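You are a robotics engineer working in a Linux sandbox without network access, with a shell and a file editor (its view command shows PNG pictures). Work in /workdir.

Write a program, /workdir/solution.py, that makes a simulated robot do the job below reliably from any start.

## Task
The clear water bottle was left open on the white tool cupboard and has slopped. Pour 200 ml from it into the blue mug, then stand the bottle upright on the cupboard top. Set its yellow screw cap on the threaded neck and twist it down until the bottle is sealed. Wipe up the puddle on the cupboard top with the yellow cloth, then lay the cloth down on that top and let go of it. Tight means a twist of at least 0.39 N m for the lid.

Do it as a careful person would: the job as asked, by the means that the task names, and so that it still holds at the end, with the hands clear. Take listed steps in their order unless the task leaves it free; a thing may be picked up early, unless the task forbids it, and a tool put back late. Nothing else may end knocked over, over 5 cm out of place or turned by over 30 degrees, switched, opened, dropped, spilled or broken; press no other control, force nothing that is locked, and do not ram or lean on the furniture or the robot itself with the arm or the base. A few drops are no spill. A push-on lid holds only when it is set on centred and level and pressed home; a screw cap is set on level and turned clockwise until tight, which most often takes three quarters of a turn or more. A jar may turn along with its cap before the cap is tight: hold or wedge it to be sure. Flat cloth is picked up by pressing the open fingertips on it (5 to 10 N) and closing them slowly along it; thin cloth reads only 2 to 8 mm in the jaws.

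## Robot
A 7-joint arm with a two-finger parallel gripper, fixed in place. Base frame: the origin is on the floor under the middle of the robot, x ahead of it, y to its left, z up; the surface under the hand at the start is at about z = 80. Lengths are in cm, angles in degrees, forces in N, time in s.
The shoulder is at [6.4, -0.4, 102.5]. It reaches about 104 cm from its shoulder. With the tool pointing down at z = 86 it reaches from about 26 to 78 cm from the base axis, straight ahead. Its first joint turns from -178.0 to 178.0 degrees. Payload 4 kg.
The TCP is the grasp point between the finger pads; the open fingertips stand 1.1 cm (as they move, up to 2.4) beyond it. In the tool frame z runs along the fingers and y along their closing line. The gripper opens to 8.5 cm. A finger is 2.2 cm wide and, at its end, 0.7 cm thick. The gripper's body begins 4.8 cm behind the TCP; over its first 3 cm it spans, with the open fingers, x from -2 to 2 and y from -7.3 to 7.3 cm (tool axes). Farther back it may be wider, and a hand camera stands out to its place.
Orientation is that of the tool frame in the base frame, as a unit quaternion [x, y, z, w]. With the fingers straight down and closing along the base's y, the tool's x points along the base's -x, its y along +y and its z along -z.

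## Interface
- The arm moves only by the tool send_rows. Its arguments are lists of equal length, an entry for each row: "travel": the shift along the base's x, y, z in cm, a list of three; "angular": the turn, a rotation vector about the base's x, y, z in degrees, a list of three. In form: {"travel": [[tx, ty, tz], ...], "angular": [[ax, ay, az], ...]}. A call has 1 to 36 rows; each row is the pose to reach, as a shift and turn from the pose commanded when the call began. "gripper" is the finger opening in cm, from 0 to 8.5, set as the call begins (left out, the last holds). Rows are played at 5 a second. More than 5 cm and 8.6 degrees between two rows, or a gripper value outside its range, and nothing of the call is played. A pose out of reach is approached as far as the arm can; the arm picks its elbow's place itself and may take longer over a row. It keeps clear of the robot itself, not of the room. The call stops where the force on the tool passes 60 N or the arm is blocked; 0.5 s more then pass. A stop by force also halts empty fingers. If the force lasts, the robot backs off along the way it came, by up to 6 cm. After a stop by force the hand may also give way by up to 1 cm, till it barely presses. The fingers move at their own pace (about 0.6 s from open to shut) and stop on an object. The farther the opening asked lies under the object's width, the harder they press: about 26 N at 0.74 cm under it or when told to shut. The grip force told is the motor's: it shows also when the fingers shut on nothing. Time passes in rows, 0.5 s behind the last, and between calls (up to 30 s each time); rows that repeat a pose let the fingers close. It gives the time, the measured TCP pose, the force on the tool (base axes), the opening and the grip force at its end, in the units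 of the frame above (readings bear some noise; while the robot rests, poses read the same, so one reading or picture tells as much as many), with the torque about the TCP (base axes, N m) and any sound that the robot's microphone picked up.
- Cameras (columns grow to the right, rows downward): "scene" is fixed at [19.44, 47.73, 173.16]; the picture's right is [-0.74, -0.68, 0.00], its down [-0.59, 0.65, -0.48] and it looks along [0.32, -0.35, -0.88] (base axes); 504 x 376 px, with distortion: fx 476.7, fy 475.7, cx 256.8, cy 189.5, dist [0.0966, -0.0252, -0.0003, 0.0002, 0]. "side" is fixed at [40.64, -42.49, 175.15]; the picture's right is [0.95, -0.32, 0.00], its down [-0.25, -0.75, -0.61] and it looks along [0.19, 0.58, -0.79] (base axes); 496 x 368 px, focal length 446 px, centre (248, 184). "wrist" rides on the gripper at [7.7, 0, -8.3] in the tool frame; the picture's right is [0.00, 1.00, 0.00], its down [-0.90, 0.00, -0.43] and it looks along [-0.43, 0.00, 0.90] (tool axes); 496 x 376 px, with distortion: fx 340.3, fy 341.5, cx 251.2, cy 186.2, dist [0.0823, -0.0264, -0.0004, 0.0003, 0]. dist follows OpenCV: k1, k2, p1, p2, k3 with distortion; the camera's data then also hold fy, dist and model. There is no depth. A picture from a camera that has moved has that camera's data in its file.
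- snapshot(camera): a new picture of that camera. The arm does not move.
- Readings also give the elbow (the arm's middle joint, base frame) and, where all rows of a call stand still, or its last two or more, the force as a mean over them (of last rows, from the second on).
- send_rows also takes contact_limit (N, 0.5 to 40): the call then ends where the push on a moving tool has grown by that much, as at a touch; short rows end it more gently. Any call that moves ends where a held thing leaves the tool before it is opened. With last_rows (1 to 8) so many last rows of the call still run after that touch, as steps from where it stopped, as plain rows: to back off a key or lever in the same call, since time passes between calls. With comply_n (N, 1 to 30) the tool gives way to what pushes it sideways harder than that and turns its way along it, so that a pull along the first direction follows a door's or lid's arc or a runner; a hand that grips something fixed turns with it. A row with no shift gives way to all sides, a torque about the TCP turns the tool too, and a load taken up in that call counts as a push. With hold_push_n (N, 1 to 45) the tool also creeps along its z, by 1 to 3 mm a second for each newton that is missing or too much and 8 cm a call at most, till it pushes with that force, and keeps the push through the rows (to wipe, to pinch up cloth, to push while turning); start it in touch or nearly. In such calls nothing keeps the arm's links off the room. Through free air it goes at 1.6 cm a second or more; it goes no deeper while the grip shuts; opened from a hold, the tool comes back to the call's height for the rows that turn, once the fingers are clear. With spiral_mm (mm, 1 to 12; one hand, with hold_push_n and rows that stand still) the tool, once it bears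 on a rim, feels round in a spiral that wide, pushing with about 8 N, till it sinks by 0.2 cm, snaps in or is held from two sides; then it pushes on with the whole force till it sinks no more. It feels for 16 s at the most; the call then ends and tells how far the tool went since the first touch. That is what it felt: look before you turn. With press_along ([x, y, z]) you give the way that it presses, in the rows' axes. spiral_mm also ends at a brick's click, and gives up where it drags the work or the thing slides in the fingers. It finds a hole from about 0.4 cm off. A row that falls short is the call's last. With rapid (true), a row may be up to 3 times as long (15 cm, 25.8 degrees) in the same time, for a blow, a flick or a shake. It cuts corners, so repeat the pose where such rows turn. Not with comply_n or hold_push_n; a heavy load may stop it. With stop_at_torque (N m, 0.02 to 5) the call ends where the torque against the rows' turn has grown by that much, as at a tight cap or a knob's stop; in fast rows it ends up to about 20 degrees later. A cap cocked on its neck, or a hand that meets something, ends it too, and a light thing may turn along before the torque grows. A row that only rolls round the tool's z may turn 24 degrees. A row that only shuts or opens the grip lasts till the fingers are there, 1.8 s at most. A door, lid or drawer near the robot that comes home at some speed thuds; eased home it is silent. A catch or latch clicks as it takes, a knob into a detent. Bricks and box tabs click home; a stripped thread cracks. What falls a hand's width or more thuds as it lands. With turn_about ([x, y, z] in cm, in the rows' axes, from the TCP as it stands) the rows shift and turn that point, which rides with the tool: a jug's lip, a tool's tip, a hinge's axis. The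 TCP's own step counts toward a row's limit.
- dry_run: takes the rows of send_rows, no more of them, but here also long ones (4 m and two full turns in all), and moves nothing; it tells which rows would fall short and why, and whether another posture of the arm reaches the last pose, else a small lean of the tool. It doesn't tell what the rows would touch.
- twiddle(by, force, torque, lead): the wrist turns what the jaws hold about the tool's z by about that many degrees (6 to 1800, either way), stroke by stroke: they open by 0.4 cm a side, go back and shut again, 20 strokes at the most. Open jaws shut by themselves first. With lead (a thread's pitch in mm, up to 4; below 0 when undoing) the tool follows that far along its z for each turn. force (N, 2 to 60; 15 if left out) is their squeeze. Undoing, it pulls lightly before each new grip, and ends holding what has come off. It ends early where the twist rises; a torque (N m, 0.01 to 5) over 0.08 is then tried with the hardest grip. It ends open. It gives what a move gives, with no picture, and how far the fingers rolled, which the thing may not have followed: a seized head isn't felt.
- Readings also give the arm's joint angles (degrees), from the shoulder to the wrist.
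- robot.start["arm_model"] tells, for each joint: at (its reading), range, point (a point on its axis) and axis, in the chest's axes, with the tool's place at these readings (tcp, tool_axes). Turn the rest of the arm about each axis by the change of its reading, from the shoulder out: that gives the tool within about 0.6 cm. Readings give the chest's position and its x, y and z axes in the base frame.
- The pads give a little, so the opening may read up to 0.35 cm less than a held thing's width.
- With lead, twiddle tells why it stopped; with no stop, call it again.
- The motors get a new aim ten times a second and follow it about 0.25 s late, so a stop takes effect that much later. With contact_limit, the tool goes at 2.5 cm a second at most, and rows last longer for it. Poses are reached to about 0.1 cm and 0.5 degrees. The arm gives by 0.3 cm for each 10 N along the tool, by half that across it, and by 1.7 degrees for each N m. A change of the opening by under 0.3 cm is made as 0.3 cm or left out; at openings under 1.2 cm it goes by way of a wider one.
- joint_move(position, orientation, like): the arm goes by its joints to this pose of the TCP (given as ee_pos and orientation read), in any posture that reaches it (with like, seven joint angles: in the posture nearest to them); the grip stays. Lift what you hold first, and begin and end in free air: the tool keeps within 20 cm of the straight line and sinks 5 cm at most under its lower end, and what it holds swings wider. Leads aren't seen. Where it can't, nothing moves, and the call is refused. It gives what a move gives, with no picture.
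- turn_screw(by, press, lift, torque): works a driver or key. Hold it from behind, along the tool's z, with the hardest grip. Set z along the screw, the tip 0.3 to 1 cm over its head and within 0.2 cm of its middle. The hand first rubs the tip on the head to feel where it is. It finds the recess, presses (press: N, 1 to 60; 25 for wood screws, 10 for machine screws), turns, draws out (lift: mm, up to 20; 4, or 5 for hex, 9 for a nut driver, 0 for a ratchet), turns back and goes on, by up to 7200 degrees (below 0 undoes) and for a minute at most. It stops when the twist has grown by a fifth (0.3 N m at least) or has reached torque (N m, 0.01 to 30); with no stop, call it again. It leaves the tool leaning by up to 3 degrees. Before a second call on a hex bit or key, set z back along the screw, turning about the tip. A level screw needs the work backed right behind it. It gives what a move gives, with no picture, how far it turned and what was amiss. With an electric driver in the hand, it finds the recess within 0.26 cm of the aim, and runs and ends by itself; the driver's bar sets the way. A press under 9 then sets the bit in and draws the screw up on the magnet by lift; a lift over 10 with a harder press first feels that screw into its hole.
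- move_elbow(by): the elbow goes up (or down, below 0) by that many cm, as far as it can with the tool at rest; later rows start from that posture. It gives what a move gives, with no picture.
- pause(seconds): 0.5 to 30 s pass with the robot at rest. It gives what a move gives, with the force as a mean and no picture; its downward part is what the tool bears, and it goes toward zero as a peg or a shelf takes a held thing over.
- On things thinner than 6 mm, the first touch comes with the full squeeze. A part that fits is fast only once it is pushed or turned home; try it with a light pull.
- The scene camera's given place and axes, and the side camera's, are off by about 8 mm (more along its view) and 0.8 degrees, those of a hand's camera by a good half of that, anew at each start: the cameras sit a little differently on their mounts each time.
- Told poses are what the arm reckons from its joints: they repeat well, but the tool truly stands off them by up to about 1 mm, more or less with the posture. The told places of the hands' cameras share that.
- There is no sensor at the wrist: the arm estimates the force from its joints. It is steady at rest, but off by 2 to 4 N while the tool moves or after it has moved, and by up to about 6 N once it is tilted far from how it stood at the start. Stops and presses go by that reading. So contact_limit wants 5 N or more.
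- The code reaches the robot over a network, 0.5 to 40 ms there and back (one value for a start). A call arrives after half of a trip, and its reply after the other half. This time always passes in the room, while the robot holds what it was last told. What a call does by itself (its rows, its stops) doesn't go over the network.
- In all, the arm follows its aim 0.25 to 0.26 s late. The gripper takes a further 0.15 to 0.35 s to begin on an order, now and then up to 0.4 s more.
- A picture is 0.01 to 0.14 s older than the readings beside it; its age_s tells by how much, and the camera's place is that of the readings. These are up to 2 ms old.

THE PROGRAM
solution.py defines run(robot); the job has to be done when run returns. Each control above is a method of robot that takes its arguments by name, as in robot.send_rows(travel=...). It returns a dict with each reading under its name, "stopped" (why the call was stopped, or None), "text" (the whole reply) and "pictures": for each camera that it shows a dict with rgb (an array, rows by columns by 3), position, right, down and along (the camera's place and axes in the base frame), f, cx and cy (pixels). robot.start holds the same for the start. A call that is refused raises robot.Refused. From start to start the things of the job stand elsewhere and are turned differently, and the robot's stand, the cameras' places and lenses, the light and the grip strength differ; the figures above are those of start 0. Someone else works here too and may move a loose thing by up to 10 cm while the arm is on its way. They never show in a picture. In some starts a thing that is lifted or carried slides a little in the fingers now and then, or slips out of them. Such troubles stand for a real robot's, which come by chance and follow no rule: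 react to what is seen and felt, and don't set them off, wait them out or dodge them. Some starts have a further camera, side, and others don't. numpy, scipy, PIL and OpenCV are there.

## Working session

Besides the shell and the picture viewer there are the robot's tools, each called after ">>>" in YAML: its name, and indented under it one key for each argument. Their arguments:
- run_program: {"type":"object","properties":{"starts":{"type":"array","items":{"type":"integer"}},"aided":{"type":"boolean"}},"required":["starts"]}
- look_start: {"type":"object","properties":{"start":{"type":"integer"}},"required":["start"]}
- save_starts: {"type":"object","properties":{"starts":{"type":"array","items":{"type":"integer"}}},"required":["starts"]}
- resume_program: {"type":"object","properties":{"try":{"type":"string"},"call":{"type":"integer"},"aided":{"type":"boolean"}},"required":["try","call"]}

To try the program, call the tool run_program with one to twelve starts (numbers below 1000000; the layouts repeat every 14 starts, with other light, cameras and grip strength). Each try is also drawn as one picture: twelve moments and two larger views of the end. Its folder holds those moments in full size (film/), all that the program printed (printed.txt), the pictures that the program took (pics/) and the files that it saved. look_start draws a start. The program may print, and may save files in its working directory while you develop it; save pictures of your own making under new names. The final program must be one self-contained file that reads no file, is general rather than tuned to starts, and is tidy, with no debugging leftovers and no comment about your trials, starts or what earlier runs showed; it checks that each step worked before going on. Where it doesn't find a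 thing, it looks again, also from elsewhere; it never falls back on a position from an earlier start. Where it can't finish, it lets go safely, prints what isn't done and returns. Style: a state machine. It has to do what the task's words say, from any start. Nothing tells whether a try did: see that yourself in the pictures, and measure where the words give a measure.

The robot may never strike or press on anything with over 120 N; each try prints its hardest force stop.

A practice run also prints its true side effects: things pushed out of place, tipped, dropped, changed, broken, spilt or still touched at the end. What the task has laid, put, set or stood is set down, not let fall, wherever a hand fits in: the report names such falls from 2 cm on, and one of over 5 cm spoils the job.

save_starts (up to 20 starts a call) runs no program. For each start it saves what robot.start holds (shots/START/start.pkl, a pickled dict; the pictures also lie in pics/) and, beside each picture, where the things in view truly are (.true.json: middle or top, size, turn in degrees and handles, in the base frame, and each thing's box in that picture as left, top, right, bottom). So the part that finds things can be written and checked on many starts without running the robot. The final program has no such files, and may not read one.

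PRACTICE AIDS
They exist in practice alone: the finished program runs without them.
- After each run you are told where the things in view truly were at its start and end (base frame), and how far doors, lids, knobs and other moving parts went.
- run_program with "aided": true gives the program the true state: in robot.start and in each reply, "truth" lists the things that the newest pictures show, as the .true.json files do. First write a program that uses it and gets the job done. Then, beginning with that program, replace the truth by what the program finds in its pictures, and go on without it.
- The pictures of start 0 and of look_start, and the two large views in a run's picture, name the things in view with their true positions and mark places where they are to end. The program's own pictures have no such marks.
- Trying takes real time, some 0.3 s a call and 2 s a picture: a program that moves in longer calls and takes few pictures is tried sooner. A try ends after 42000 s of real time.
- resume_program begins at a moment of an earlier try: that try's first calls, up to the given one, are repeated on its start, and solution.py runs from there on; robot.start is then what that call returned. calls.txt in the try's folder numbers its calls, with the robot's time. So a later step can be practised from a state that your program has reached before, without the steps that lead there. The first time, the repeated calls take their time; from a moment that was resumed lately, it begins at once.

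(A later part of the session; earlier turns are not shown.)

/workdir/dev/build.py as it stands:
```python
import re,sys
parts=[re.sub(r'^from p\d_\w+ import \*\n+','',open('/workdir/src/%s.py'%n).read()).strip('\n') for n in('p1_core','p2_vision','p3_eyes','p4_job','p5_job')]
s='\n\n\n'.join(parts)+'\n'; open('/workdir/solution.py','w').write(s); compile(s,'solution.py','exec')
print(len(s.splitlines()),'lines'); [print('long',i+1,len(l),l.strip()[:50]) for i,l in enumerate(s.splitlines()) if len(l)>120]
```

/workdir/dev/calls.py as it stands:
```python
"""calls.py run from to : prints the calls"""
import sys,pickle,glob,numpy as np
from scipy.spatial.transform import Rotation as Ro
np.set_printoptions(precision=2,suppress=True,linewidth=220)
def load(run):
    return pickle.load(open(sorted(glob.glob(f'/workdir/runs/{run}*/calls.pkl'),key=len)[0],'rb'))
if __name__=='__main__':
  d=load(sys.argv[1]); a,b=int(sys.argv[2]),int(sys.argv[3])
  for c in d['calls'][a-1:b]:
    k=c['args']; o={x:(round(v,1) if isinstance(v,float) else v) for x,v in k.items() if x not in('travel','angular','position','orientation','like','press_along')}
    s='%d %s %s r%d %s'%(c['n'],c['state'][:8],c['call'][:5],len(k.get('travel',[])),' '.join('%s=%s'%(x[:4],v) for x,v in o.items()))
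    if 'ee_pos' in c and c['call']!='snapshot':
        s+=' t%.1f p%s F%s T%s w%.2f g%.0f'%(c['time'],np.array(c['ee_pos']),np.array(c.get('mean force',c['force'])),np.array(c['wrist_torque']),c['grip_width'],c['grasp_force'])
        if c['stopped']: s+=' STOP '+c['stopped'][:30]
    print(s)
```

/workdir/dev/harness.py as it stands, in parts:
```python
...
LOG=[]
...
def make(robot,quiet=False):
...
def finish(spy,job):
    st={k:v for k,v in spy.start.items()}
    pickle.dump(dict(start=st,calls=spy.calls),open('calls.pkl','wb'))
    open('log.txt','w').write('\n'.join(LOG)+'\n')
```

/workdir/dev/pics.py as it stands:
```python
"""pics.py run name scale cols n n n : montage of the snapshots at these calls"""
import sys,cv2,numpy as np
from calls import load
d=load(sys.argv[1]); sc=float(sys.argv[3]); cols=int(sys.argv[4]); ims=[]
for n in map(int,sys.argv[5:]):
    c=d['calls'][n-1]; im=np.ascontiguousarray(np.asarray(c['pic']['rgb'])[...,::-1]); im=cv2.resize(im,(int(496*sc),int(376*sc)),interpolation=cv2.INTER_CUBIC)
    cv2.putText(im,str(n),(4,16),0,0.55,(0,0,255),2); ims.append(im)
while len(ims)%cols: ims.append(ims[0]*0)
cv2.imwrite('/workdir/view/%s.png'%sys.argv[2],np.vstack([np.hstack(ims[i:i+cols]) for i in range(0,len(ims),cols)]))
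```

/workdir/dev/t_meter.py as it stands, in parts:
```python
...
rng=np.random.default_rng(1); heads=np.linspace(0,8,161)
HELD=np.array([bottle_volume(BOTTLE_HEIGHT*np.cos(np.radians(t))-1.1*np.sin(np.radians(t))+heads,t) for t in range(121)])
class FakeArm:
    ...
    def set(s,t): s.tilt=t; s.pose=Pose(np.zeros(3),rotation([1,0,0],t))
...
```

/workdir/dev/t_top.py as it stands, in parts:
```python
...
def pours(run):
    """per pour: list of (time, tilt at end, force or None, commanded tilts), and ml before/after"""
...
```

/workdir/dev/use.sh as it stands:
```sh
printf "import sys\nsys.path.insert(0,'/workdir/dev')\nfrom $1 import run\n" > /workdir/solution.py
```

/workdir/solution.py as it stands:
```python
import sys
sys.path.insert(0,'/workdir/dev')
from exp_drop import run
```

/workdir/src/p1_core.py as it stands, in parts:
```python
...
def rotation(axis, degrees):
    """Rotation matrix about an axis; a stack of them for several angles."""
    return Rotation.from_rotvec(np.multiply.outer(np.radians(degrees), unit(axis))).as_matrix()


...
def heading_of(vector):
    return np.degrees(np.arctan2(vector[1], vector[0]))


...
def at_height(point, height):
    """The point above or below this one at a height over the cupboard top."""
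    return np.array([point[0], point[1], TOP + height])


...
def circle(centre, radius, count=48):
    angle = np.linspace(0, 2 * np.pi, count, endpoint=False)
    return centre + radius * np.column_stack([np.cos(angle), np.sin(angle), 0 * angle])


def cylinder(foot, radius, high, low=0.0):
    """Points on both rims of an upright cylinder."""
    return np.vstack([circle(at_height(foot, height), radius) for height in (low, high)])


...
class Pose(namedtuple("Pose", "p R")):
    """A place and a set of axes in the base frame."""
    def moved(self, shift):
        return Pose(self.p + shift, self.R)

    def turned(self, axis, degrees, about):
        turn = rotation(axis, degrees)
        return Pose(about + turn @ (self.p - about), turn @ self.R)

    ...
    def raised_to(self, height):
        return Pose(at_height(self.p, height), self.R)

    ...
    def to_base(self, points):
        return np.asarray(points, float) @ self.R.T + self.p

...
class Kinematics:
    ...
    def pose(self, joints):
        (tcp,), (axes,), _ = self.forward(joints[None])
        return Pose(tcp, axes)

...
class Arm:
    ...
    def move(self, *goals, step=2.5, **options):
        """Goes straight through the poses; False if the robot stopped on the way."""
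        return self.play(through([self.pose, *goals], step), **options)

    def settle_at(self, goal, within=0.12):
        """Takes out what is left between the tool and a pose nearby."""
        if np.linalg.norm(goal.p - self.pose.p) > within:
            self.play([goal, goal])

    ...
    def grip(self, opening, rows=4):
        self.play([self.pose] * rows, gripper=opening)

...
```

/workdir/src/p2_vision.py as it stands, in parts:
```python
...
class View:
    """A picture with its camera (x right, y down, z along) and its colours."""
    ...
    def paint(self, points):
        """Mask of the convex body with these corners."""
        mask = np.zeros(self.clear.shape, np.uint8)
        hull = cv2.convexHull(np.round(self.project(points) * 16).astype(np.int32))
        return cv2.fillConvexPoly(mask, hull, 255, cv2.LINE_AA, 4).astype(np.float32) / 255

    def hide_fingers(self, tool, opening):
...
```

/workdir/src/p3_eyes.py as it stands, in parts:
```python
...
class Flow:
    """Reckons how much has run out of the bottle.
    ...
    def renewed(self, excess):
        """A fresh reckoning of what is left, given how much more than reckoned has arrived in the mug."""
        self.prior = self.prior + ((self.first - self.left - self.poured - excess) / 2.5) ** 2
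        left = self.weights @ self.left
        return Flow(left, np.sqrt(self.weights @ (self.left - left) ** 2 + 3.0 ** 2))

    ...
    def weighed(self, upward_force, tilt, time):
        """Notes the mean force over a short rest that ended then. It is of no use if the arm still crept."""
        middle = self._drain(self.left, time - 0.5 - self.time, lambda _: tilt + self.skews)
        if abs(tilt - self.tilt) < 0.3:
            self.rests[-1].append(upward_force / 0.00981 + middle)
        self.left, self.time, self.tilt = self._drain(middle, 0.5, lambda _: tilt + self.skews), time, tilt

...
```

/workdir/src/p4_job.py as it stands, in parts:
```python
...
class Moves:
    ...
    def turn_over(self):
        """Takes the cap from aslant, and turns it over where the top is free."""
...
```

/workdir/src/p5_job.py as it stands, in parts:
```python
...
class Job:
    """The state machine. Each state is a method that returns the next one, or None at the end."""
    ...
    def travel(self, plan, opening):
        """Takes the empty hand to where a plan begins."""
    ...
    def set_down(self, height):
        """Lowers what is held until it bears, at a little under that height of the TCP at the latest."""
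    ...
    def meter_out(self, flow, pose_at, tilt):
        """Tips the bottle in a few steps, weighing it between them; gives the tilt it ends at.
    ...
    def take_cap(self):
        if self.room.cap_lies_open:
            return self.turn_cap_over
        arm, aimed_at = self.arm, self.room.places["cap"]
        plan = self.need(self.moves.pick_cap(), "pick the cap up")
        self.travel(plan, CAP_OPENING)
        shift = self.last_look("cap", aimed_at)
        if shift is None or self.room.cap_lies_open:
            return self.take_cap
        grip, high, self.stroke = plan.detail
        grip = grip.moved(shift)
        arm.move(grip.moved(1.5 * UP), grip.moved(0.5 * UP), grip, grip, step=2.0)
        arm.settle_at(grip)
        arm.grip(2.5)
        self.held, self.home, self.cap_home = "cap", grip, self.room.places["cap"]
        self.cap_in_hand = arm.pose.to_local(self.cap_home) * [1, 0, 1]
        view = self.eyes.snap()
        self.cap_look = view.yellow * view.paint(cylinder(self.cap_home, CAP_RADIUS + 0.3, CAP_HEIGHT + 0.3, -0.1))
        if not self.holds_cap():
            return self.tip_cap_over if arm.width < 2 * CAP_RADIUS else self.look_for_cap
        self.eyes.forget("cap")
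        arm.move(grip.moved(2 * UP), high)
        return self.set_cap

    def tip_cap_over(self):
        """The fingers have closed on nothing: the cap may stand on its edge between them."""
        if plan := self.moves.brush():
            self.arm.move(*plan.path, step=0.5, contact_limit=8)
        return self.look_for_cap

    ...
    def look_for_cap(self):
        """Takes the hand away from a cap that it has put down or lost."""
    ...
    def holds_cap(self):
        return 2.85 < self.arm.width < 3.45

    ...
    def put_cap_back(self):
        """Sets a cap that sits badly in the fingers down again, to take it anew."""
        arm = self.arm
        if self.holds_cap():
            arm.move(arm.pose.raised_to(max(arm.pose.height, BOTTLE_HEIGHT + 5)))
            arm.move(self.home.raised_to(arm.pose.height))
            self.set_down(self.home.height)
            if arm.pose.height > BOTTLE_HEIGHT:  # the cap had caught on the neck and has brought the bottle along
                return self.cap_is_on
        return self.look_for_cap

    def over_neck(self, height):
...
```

```bash
cd /workdir; cat > dev/t_flow8.py <<'E'
"""the present Flow class on the recorded pours"""
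import sys,pickle,os; sys.path[:0]=['/workdir/dev','/workdir/src']
from p5_job import *
if not os.path.exists('/tmp/pours.pkl'): os.system('python3 /workdir/dev/t_top.py >/dev/null')
D=pickle.load(open('/tmp/pours.pkl','rb')); E=[[],[]]; seen=set()
for k,v in D.items():
    if not v or k[:3] in('050','051','055','056','057','058','059'): continue
    fl=Flow(*USUAL_FILL); s=k
    for j,(rec,b,a,est) in enumerate(v):
        i=[n for n,r in enumerate(rec) if r[1]>55][0]; fl.time,fl.tilt=rec[i][0],rec[i][1]
        for r in rec[i+1:]:
            if r[2] is not None: fl.weighed(r[2],r[1],r[0])
            else:
                if r[3][-1]<20: break
                t=np.array(r[3]); fl.turned(6 if t[-1]<t[0] else len(t)-1,r[1],r[0])
        E[j>0].append(a-b-fl.poured); s+=' | true %d est %.0f (old %d) safe %.0f'%(a-b,fl.poured,est,fl.safe_tilt)
        fl=fl.renewed(a-b-fl.poured); s+=' left %.0f+-%.1f'%(fl.first.mean(),np.ptp(fl.first)/6)
    print(s)
print([(np.mean(e).round(1),np.std(e).round(1)) for e in E])
E
python3 dev/t_flow8.py
cat > dev/t_meter2.py <<'E'
import sys; sys.path[:0]=['/workdir/dev','/workdir/src']; sys.argv=['','[]']
from t_meter import *
class Arm2(FakeArm):
    def __init__(s,fill):
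        FakeArm.__init__(s,fill); K,h0,sc=49.5*rng.uniform(.85,1.15),rng.normal(.47,.05),rng.normal(1,.015)
        s.tab=np.array([np.interp(np.arange(500),sc*h,K*np.maximum(heads-h0,0)**1.5) for h in HELD])
class O: WEIGHINGS=4; FIRST_ML=70
E=[];E2=[];F=[]
for i in range(60):
    j=O(); j.arm=a=Arm2(rng.uniform(315,425)); j.in_mug=0; fl=Flow(*USUAL_FILL)
    for k in range(3):
        a.skew=rng.normal(0,.35); a.set(fl.safe_tilt); a.n=a.flowing=a.peak=0; b=j.in_mug
        Job.meter_out(j,fl,lambda t:Pose(np.zeros(3),rotation([1,0,0],t)),fl.safe_tilt); j.in_mug=a.fill-a.left+rng.normal(0,1.5)
        (E2 if k else E).append((j.in_mug,a.n,a.flowing,a.peak))
        if j.in_mug>192: break
        fl=fl.renewed(j.in_mug-b-fl.poured)
    F.append(j.in_mug)
for e in (E,E2): e=np.array(e); print(len(e),'mean',e.mean(0).round(1),'sd',e.std(0).round(1),'range',e[:,0].min().round(),e[:,0].max().round())
print(np.sort(F).round())
E
timeout 500 python3 dev/t_meter2.py
```

```text
042_start11 | true 180 est 185 (old 182) safe 67 left 131+-6.9 | true 16 est 16 (old 18) safe 87 left 119+-5.3
042_start20 | true 214 est 186 (old 180) safe 67 left 195+-7.3
042_start22 | true 177 est 181 (old 180) safe 67 left 175+-7.8 | true 23 est 22 (old 20) safe 85 left 154+-5.7
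042_start26 | true 174 est 191 (old 180) safe 67 left 247+-6.5 | true 36 est 27 (old 23) safe 82 left 214+-5.5
042_start31 | true 173 est 174 (old 181) safe 67 left 144+-6.9 | true 26 est 23 (old 24) safe 87 left 117+-5.5
042_start9 | true 187 est 187 (old 180) safe 67 left 166+-7.6 | true 12 est 10 (old 11) safe 86 left 157+-6.0
049_start20 | true 179 est 177 (old 173) safe 67 left 234+-7.0 | true 13 est 15 (old 18) safe 83 left 226+-5.2 | true 4 est 1 (old 7) safe 83 left 226+-5.3
049_start4 | true 186 est 176 (old 171) safe 67 left 191+-7.0 | true 4 est 3 (old 12) safe 85 left 193+-6.2 | true 11 est 14 (old 8) safe 85 left 178+-5.6
049_start5 | true 172 est 177 (old 171) safe 67 left 194+-6.8 | true 18 est 22 (old 24) safe 85 left 179+-5.3 | true 8 est 9 (old 10) safe 85 left 171+-5.5
049_start9 | true 171 est 174 (old 174) safe 67 left 181+-6.3 | true 22 est 18 (old 26) safe 85 left 167+-5.0 | true 6 est 9 (old 6) safe 86 left 158+-4.6
052_start43 | true 179 est 178 (old 175) safe 67 left 145+-7.1 | true 29 est 24 (old 21) safe 87 left 113+-5.8
052_start44 | true 170 est 168 (old 176) safe 67 left 138+-7.0 | true 27 est 31 (old 30) safe 87 left 105+-4.8
052_start49 | true 152 est 174 (old 174) safe 67 left 207+-6.9 | true 42 est 47 (old 46) safe 84 left 161+-5.9
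052_start50 | true 185 est 179 (old 175) safe 67 left 213+-7.3 | true 15 est 15 (old 15) safe 84 left 202+-6.7
052_start52 | true 170 est 182 (old 175) safe 67 left 185+-7.7 | true 32 est 33 (old 30) safe 85 left 152+-6.0
052_start55 | true 182 est 178 (old 175) safe 67 left 148+-7.2 | true 8 est 9 (old 19) safe 87 left 142+-5.3 | true 18 est 18 (old 10) safe 87 left 121+-5.9
054_start1034 | true 187 est 179 (old 174) safe 67 left 229+-7.4 | true 25 est 18 (old 16) safe 83 left 208+-7.8
[(np.float64(-0.3), np.float64(10.9)), (np.float64(0.5), np.float64(3.5))]
60 mean [172.9  10.    9.7  70.8] sd [ 9.9  2.   1.8 18.5] range 134.0 202.0
63 mean [201.4   5.4   4.6  12.8] sd [5.4 1.5 1.5 6.5] range 190.0 216.0
[193. 195. 195. 196. 196. 196. 196. 197. 197. 197. 197. 197. 198. 198.
 198. 198. 198. 199. 200. 200. 200. 200. 200. 200. 200. 200. 201. 201.
 201. 201. 201. 202. 203. 203. 203. 204. 204. 204. 204. 204. 204. 204.
 205. 205. 205. 205. 205. 206. 206. 207. 207. 207. 208. 208. 209. 209.
 210. 211. 214. 216.]
```

```bash
cd /workdir; cat > dev/exp_edge.py <<'E'
"""stands the cap on its edge on purpose a few times, and lets the job recover"""
from harness import *
def run(robot):
    spy,job=make(robot); arm,room=job.arm,job.room
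    job.VISITS=25; left=[0,50,100]; set_cap=job.set_cap
    def edging():
        if not left: return set_cap
        yaw=left.pop(0)
        arm.move(job.home.raised_to(arm.pose.height),job.home.moved(2*UP),job.home); job.look_for_cap()
        plan=job.moves.turn_over(); job.travel(plan,CAP_OPENING); grip,first,back,second=plan.detail
        arm.move(grip.moved(-1.5*grip.R[:,2]),grip,grip,step=1.5); arm.settle_at(grip); arm.grip(2.5)
        arm.move(*first,first[-1],step=1.5); arm.settle_at(first[-1]); arm.grip(4.2)
        LOG.append('   stood on edge, heading %.0f'%heading_of(-arm.pose.R[:,2]))
        pc=job.moves.pick_cap
        return job.look_for_cap
    edging.__name__='edging'; job.set_cap=edging
    try: job.run()
    finally:
        finish(spy,job); print(' / '.join(l.split(' #')[0] for l in LOG if not l.startswith(' ')))
E
sh dev/use.sh exp_edge
```

```text
(no output)
```

>>> run_program:
  starts: [57]
  aided: true

```text
start 57: the program ran to its end; ended at 664 s after 340 calls; force stops 0; side effects: none; picture: runs/060_start57/film.png
truly, at the start (base frame, cm): water bottle middle [65.7, 32.0, 90.6], turned -65.0 degrees; mug middle [52.6, 42.4, 84.7], turned 0.0 degrees; tool cupboard top top [64.8, 11.0, 80.0], turned -45.0 degrees; microfibre cloth middle [42.5, 23.0, 80.3], its own corners [[58.9, 22.7, 80.5], [43.4, 38.9, 80.3], [27.0, 23.4, 80.4], [42.4, 7.2, 80.3]], 100% lying open; top left parts cabinet drawer middle [72.5, 18.2, 103.4], slid to 0.0 (shut 0.0, open 12.5); middle left parts cabinet drawer middle [72.5, 18.2, 93.7], slid to 0.0 (shut 0.0, open 12.5); nut middle [71.7, 15.6, 91.3], turned -110.0 degrees; lid middle [58.7, 10.6, 80.6], turned 135.0 degrees; top second parts cabinet drawer middle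 [79.4, 11.3, 103.4], slid to 0.0 (shut 0.0, open 12.5); bottom left parts cabinet drawer middle [72.5, 18.2, 84.0], slid to 0.0 (shut 0.0, open 12.5); middle second parts cabinet drawer middle [79.4, 11.3, 93.7], slid to 0.0 (shut 0.0, open 12.5); nut middle [71.7, 15.6, 81.6], turned -110.0 degrees; washer middle [78.6, 8.8, 91.0], turned -110.0 degrees
truly, at the end (base frame, cm): water bottle middle [56.5, 29.5, 90.6], turned 99.0 degrees; mug middle [52.6, 42.4, 84.7], turned 0.0 degrees; tool cupboard top top [64.8, 11.0, 80.0], turned -45.0 degrees; microfibre cloth middle [41.6, 23.0, 82.1], its own corners [[47.2, 20.8, 80.4], [38.9, 25.0, 80.3], [31.6, 22.7, 80.4], [41.6, 18.7, 80.3]], 30% lying open; lid middle [56.5, 29.5, 101.0], turned 101.0 degrees; top left parts cabinet drawer middle [72.5, 18.2, 103.4], slid to 0.0 (shut 0.0, open 12.5); nut middle [71.7, 15.6, 91.3], turned -110.0 degrees; middle left parts cabinet drawer middle [72.5, 18.2, 93.7], slid to 0.0 (shut 0.0, open 12.5); top second parts cabinet drawer middle [79.4, 11.3, 103.4], slid to 0.0 (shut 0.0, open 12.5); washer middle [78.6, 8.8, 91.0], turned -110.0 degrees; middle second parts cabinet drawer middle [79.4, 11.3, 93.7], slid to 0.0 (shut 0.0, open 12.5); nut middle [71.7, 15.6, 81.6], turned -110.0 degrees; bottom left parts cabinet drawer middle [72.5, 18.2, 84.0], slid to 0.0 (shut 0.0, open 12.5); masking tape middle [72.8, -12.0, 81.2], turned 135.0 degrees; bottom second parts cabinet drawer middle [79.4, 11.3, 84.0], slid to 0.0 (shut 0.0, open 12.5); washer middle [78.6, 8.8, 81.3], turned -110.0 degrees
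truly, parts that move: top left parts cabinet drawer slides from 0 (shut) to 125 (open) mm: 0 at the start, 0 to 0 on the way, 0 at the end; middle left parts cabinet drawer slides from 0 (shut) to 125 (open) mm: 0 at the start, 0 to 0 on the way, 0 at the end; top second parts cabinet drawer slides from 0 (shut) to 125 (open) mm: 0 at the start, 0 to 0 on the way, 0 at the end; bottom left parts cabinet drawer slides from 0 (shut) to 125 (open) mm: 0 at the start, 0 to 0 on the way, 0 at the end; middle second parts cabinet drawer slides from 0 (shut) to 125 (open) mm: 0 at the start, 0 to 0 on the way, 0 at the end; top third parts cabinet drawer slides from 0 (shut) to 125 (open) mm: 0 at the start, 0 to 0 on the way, 0 at the end; middle third parts cabinet drawer slides from 0 (shut) to 125 (open) mm: 0 at the start, 0 to 0 on the way, 0 at the end; bottom second parts cabinet drawer slides from 0 (shut) to 125 (open) mm: 0 at the start, 0 to 0 on the way, 0 at the end
The mug holds 202 ml.
The cap took a twist of 0.52 N m.
The job is done.
survey / take_bottle / pour / stand_bottle / check_mug / take_bottle / pour / stand_bottle / check_mug / take_cap / look_for_cap / look_for_cap / take_cap / tip_cap_over / look_for_cap / take_cap / turn_cap_over / look_for_cap / take_cap / look_for_cap / look_for_cap / take_cap / look_for_cap / look_for_cap / take_cap / turn_cap_over / look_for_cap / take_cap / set_cap / cap_is_on / thread_cap / tighten_cap / twist_in_corner / check_puddle / take_cloth / wipe / lay_cloth / check_top
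```

```bash
cd /workdir; cat runs/060_start57/log.txt | cut -c1-130 | sed 's/mug 0...//; s/tape 0...//; s/bottle 0...//'; python3 - <<'E'
import pickle
D=pickle.load(open('/workdir/runs/060_start57/calls.pkl','rb'))
last=None
for c in D['calls'][80:260]:
    t=c['truth']['lid']; k=(t['centre'],t['tilt'])
    if k!=last and c['call']=='snapshot': print(c['n'],c['state'],*k,end=' | ')
    if c['call']=='snapshot': last=k
E
python3 dev/build.py
```

```text
survey #1-11 t=18 cpu=3 |    cap 0.07
take_bottle #12-21 t=36 cpu=0 |   cap 0.07 tilt 0 grip 10.5 inhand [ 0.08 -0.02  0.11]
   flow poured 176 fill 316
pour #22-44 t=64 cpu=1 |   cap 0.07 ML 176 left 140 inhand [ 0.04 -0.04  0.07]
stand_bottle #45-52 t=74 cpu=1 |   cap 0.07  tilt 0 grip 10.5
check_mug #53-58 t=78 cpu=1 |   cap 0.09  ML 177 left 140
take_bottle #59-67 t=90 cpu=0 |   cap 0.09 tilt 0 grip 10.5 inhand [ 0.13 -0.05  0.15]
   flow poured 23 fill 141
pour #68-80 t=107 cpu=1 |   cap 0.09 ML 200 left 118 inhand [ 0.01 -0.03  0.2 ]
stand_bottle #81-88 t=118 cpu=1 |   cap 0.09  tilt 0 grip 10.5
check_mug #89-92 t=122 cpu=1 |   cap 0.10  ML 202 left 118
take_cap #93-100 t=139 cpu=0 |   
look_for_cap #102-106 t=148 cpu=0 |    cap 0.08
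   stood on edge, heading 105
look_for_cap #113-119 t=184 cpu=1 |    cap 0.34
take_cap #120-125 t=192 cpu=0 |    cap 1.50
tip_cap_over #126-126 t=195 cpu=0 |    cap 3.01
look_for_cap #127-131 t=202 cpu=0 |    cap 0.02
take_cap #132-131 t=202 cpu=0 |    cap 0.02
turn_cap_over #132-142 t=232 cpu=2 |    cap 3.11
look_for_cap #143-147 t=240 cpu=0 |    cap 0.05
take_cap #148-154 t=251 cpu=0 |   
look_for_cap #156-160 t=260 cpu=0 |    cap 0.06
   stood on edge, heading -75
look_for_cap #168-172 t=296 cpu=0 |    cap 0.12
take_cap #173-179 t=309 cpu=0 |   
look_for_cap #181-185 t=318 cpu=0 |    cap 0.38
   stood on edge, heading -75
look_for_cap #193-197 t=354 cpu=0 |    cap 0.16
take_cap #198-197 t=354 cpu=0 |    cap 0.16
turn_cap_over #198-208 t=390 cpu=2 |    cap 1.00
look_for_cap #209-213 t=398 cpu=0 |    cap 0.08
take_cap #214-220 t=411 cpu=0 |   
set_cap #221-232 t=428 cpu=0 |    REL 98.0 lid z 101.3
cap_is_on #233-235 t=431 cpu=0 |    tilt 0 grip 10.5
thread_cap #236-267 t=491 cpu=1 |    REL -17.0 lid z 101.0
tighten_cap #268-275 t=506 cpu=1 |   bottle 4.53 REL -17.0 lid z 101.0
   twist 0.52 squeeze 29
twist_in_corner #276-300 t=564 cpu=0 |    REL -2.0 lid z 101.0
check_puddle #301-303 t=571 cpu=0 |   
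take_cloth #304-318 t=612 cpu=1 |   
wipe #319-331 t=648 cpu=0 |   
lay_cloth #332-335 t=656 cpu=0 |   
check_top #336-340 t=664 cpu=1 |    REL -2.0 lid z 101.0
82 stand_bottle [58.7, 10.6, 80.6] 0 | 99 take_cap [58.7, 10.6, 80.7] 0 | 106 look_for_cap [58.7, 10.6, 80.6] 0 | 117 look_for_cap [55.8, 9.0, 81.6] 90 | 125 take_cap [56.7, 9.9, 81.6] 89 | 131 look_for_cap [55.3, 11.8, 80.6] 180 | 147 look_for_cap [55.6, 8.8, 80.6] 0 | 153 take_cap [55.7, 8.8, 80.7] 0 | 160 look_for_cap [55.6, 8.8, 80.6] 0 | 172 look_for_cap [55.1, 8.9, 81.6] 90 | 185 look_for_cap [55.1, 8.8, 81.6] 90 | 197 look_for_cap [55.8, 8.0, 81.3] 179 | 213 look_for_cap [55.5, 8.9, 80.6] 0 | 219 take_cap [55.5, 9.0, 80.7] 0 | 222 set_cap [59.9, 25.6, 105.2] 1 | 235 cap_is_on [61.9, 29.6, 101.3] 0 | 1997 lines
```

```bash
cd /workdir; python3 - <<'E'
import pickle
D=pickle.load(open('/workdir/runs/060_start57/calls.pkl','rb'))
print([(c['n'],c['state']) for c in D['calls'][92:222] if c['call']=='snapshot'])
E
cd dev; python3 pics.py 060_start57 a 0.7 4 99 122 125 153 175 178 172 185
```

```text
[(96, 'take_cap'), (99, 'take_cap'), (106, 'look_for_cap'), (117, 'look_for_cap'), (119, 'look_for_cap'), (122, 'take_cap'), (125, 'take_cap'), (131, 'look_for_cap'), (134, 'turn_cap_over'), (147, 'look_for_cap'), (150, 'take_cap'), (153, 'take_cap'), (160, 'look_for_cap'), (172, 'look_for_cap'), (175, 'take_cap'), (178, 'take_cap'), (185, 'look_for_cap'), (197, 'look_for_cap'), (200, 'turn_cap_over'), (213, 'look_for_cap'), (216, 'take_cap'), (219, 'take_cap'), (222, 'set_cap')]
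```

View /workdir/view/a.png

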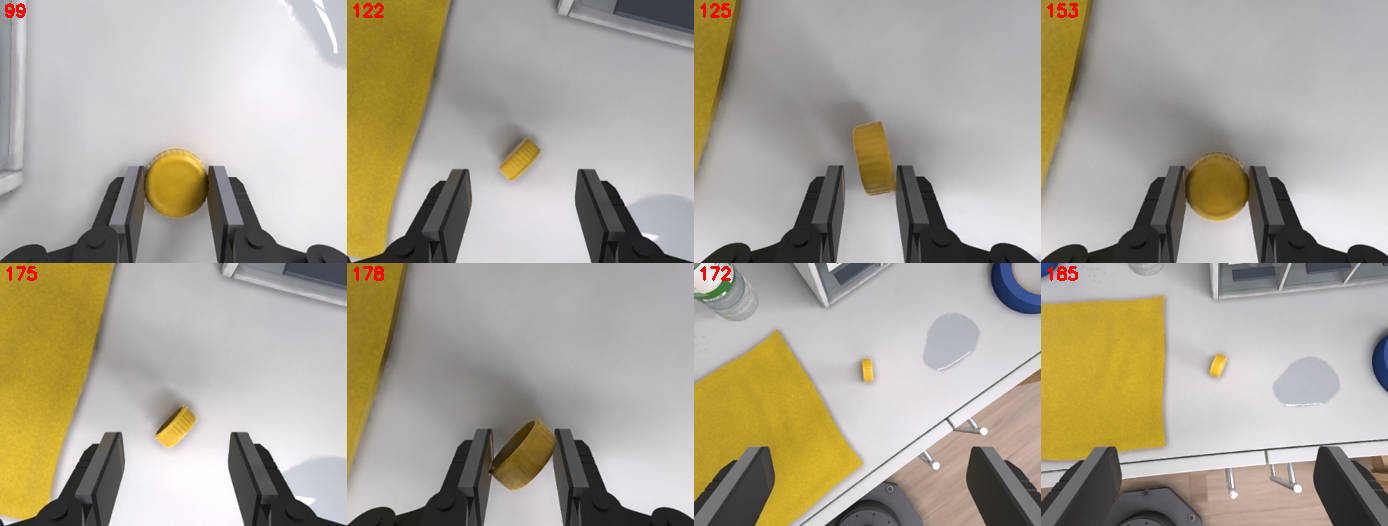

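```bash
cd /workdir; cat > dev/t_disc.py <<'E'
import sys,glob,pickle; sys.path[:0]=['/workdir/dev','/workdir/src']
from p5_job import *
for f in sorted(glob.glob('/workdir/runs/0[456]*/calls.pkl')):
    if int(f.split('/')[-2][:3]) in (40,41,55,56,58): continue
    cs=pickle.load(open(f,'rb'))['calls']; out=[]
    for a,c in zip(cs,cs[1:]):
        if c['call']=='snapshot' and c['state']=='take_cap' and a['args'].get('gripper')==2.5 and 'lid' in c['truth']:
            v=View(c['pic']); p,q,w=c['ee']; P=Pose(np.array(p),Rotation.from_quat(q).as_matrix()); v.hide_fingers(P,w)
            lean=np.degrees(np.arccos(-P.R[2,2])); home=at_height(P.to_base([-0.45*np.sin(np.radians(lean)),0,2.3]),0)
            look=v.yellow*v.paint(cylinder(home,CAP_RADIUS+.3,CAP_HEIGHT+.3,-.1))
            out.append('%.2f(t%d w%.2f l%.0f)'%(look.sum()/v.paint(cylinder(home,CAP_RADIUS,CAP_HEIGHT)).sum(),c['truth']['lid']['tilt'],w,lean))
    if out: print(f.split('/')[-2],*out)
E
python3 dev/t_disc.py
```

```text
042_start11 0.97(t0 w3.12 l20) 0.96(t0 w3.12 l20)
042_start20 0.70(t0 w3.13 l20) 0.70(t0 w3.13 l20) 0.69(t0 w3.13 l20) 0.69(t0 w3.13 l20) 0.70(t0 w3.13 l20) 0.72(t0 w3.15 l38) 0.72(t0 w3.15 l38)
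042_start22 0.80(t0 w3.12 l20)
042_start26 0.83(t0 w3.12 l20)
042_start31 0.93(t0 w3.11 l20)
042_start9 0.93(t0 w3.12 l20) 0.93(t0 w3.17 l20) 0.92(t0 w3.17 l20) 0.93(t0 w3.17 l20) 0.92(t0 w3.17 l20) 0.93(t0 w3.17 l20)
049_start20 0.72(t0 w3.13 l20)
049_start4 0.79(t0 w3.13 l20)
049_start5 0.87(t0 w3.12 l20)
049_start9 0.92(t0 w3.12 l20)
050_start5 0.87(t0 w3.12 l20)
051_start5 0.87(t0 w3.12 l20)
052_start43 0.76(t0 w3.12 l20)
052_start44 0.74(t0 w3.12 l30)
052_start49 0.74(t0 w3.12 l20)
052_start50 0.80(t0 w3.17 l20)
052_start52 0.92(t0 w3.12 l20)
052_start55 0.95(t0 w3.12 l20)
054_start1034 0.85(t0 w3.12 l20)
057_start1034 0.85(t0 w3.12 l20) 0.87(t0 w3.12 l38) 0.83(t0 w3.16 l20) 0.70(t0 w3.16 l10) 0.70(t0 w3.12 l10)
059_start1034 0.85(t0 w3.12 l20) 0.71(t0 w3.12 l10) 0.71(t0 w3.12 l10) 0.69(t0 w3.16 l10) 0.69(t0 w3.16 l10) 0.70(t0 w3.16 l10) 0.70(t0 w3.16 l10) 0.71(t0 w3.12 l10) 0.71(t0 w3.12 l10)
060_start57 1.04(t0 w3.12 l20) 0.45(t89 w2.52 l20) 0.99(t0 w3.12 l20) 0.70(t90 w3.07 l20) 0.99(t0 w3.17 l20)
```

```bash
cd /workdir; python3 - <<'E'
import sys; sys.path.insert(0,'dev'); from ed import *
sub('dev/t_disc.py',"look.sum()/v.paint(cylinder(home,CAP_RADIUS,CAP_HEIGHT)).sum()","np.average(v.pale_yellow>0.25,weights=v.paint(circle(at_height(home,CAP_HEIGHT),CAP_RADIUS-.25)))")
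sub('dev/t_disc.py',"'%.2f(t%d w%.2f l%.0f)'","'%.2f(t%d)'")
sub('dev/t_disc.py',",c['truth']['lid']['tilt'],w,lean))",",c['truth']['lid']['tilt']))")
E
python3 dev/t_disc.py
```

```text
042_start11 1.00(t0) 1.00(t0)
042_start20 0.73(t0) 0.72(t0) 0.71(t0) 0.71(t0) 0.72(t0) 0.68(t0) 0.68(t0)
042_start22 1.00(t0)
042_start26 1.00(t0)
042_start31 1.00(t0)
042_start9 0.97(t0) 0.98(t0) 0.99(t0) 0.98(t0) 0.99(t0) 0.98(t0)
049_start20 0.73(t0)
049_start4 1.00(t0)
049_start5 1.00(t0)
049_start9 0.99(t0)
050_start5 1.00(t0)
051_start5 1.00(t0)
052_start43 0.99(t0)
052_start44 0.86(t0)
052_start49 1.00(t0)
052_start50 0.98(t0)
052_start52 0.97(t0)
052_start55 1.00(t0)
054_start1034 0.98(t0)
057_start1034 0.98(t0) 0.96(t0) 0.98(t0) 0.99(t0) 1.00(t0)
059_start1034 0.98(t0) 1.00(t0) 1.00(t0) 0.99(t0) 1.00(t0) 1.00(t0) 1.00(t0) 1.00(t0) 0.99(t0)
060_start57 1.00(t0) 0.51(t89) 1.00(t0) 0.81(t90) 1.00(t0)
```

```bash
cd /workdir; python3 - <<'E'
import sys; sys.path.insert(0,'dev'); from ed import *
sub('src/p5_job.py','''        if self.holds_cap():
            arm.move(arm.pose.raised_to(max(arm.pose.height, BOTTLE_HEIGHT + 5)))
            arm.move(self.home.raised_to(arm.pose.height))
            self.set_down(self.home.height)
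            if arm.pose.height > BOTTLE_HEIGHT:  # the cap had caught on the neck and has brought the bottle along
                return self.cap_is_on
        return self.look_for_cap
''','''        if not self.holds_cap():
            return self.look_for_cap
        arm.move(arm.pose.raised_to(max(arm.pose.height, BOTTLE_HEIGHT + 5)))
        arm.move(self.home.raised_to(arm.pose.height))
        self.set_down(self.home.height)
        if arm.pose.height < BOTTLE_HEIGHT:
            arm.grip(4.2)
            return self.tip_cap_over
        # Something bears this high up if the cap has caught on the neck and has brought the bottle along.
        return self.cap_is_on if self.holds_cap() else self.look_for_cap
''')
sub('src/p5_job.py','''"""The fingers have closed on nothing: the cap may stand on its edge between them."""''','''"""A cap that gives trouble may stand on its edge between the fingers; a light brush lays it flat."""''')
E
python3 dev/build.py; cp solution.py solution_061.py; rm -rf src_bak6; cp -r src src_bak6; python3 -m pyflakes solution.py 2>&1 | head; grep -n "remaining\|self.fill" solution.py
```

```text
2000 lines
python3.13: No module named pyflakes
```

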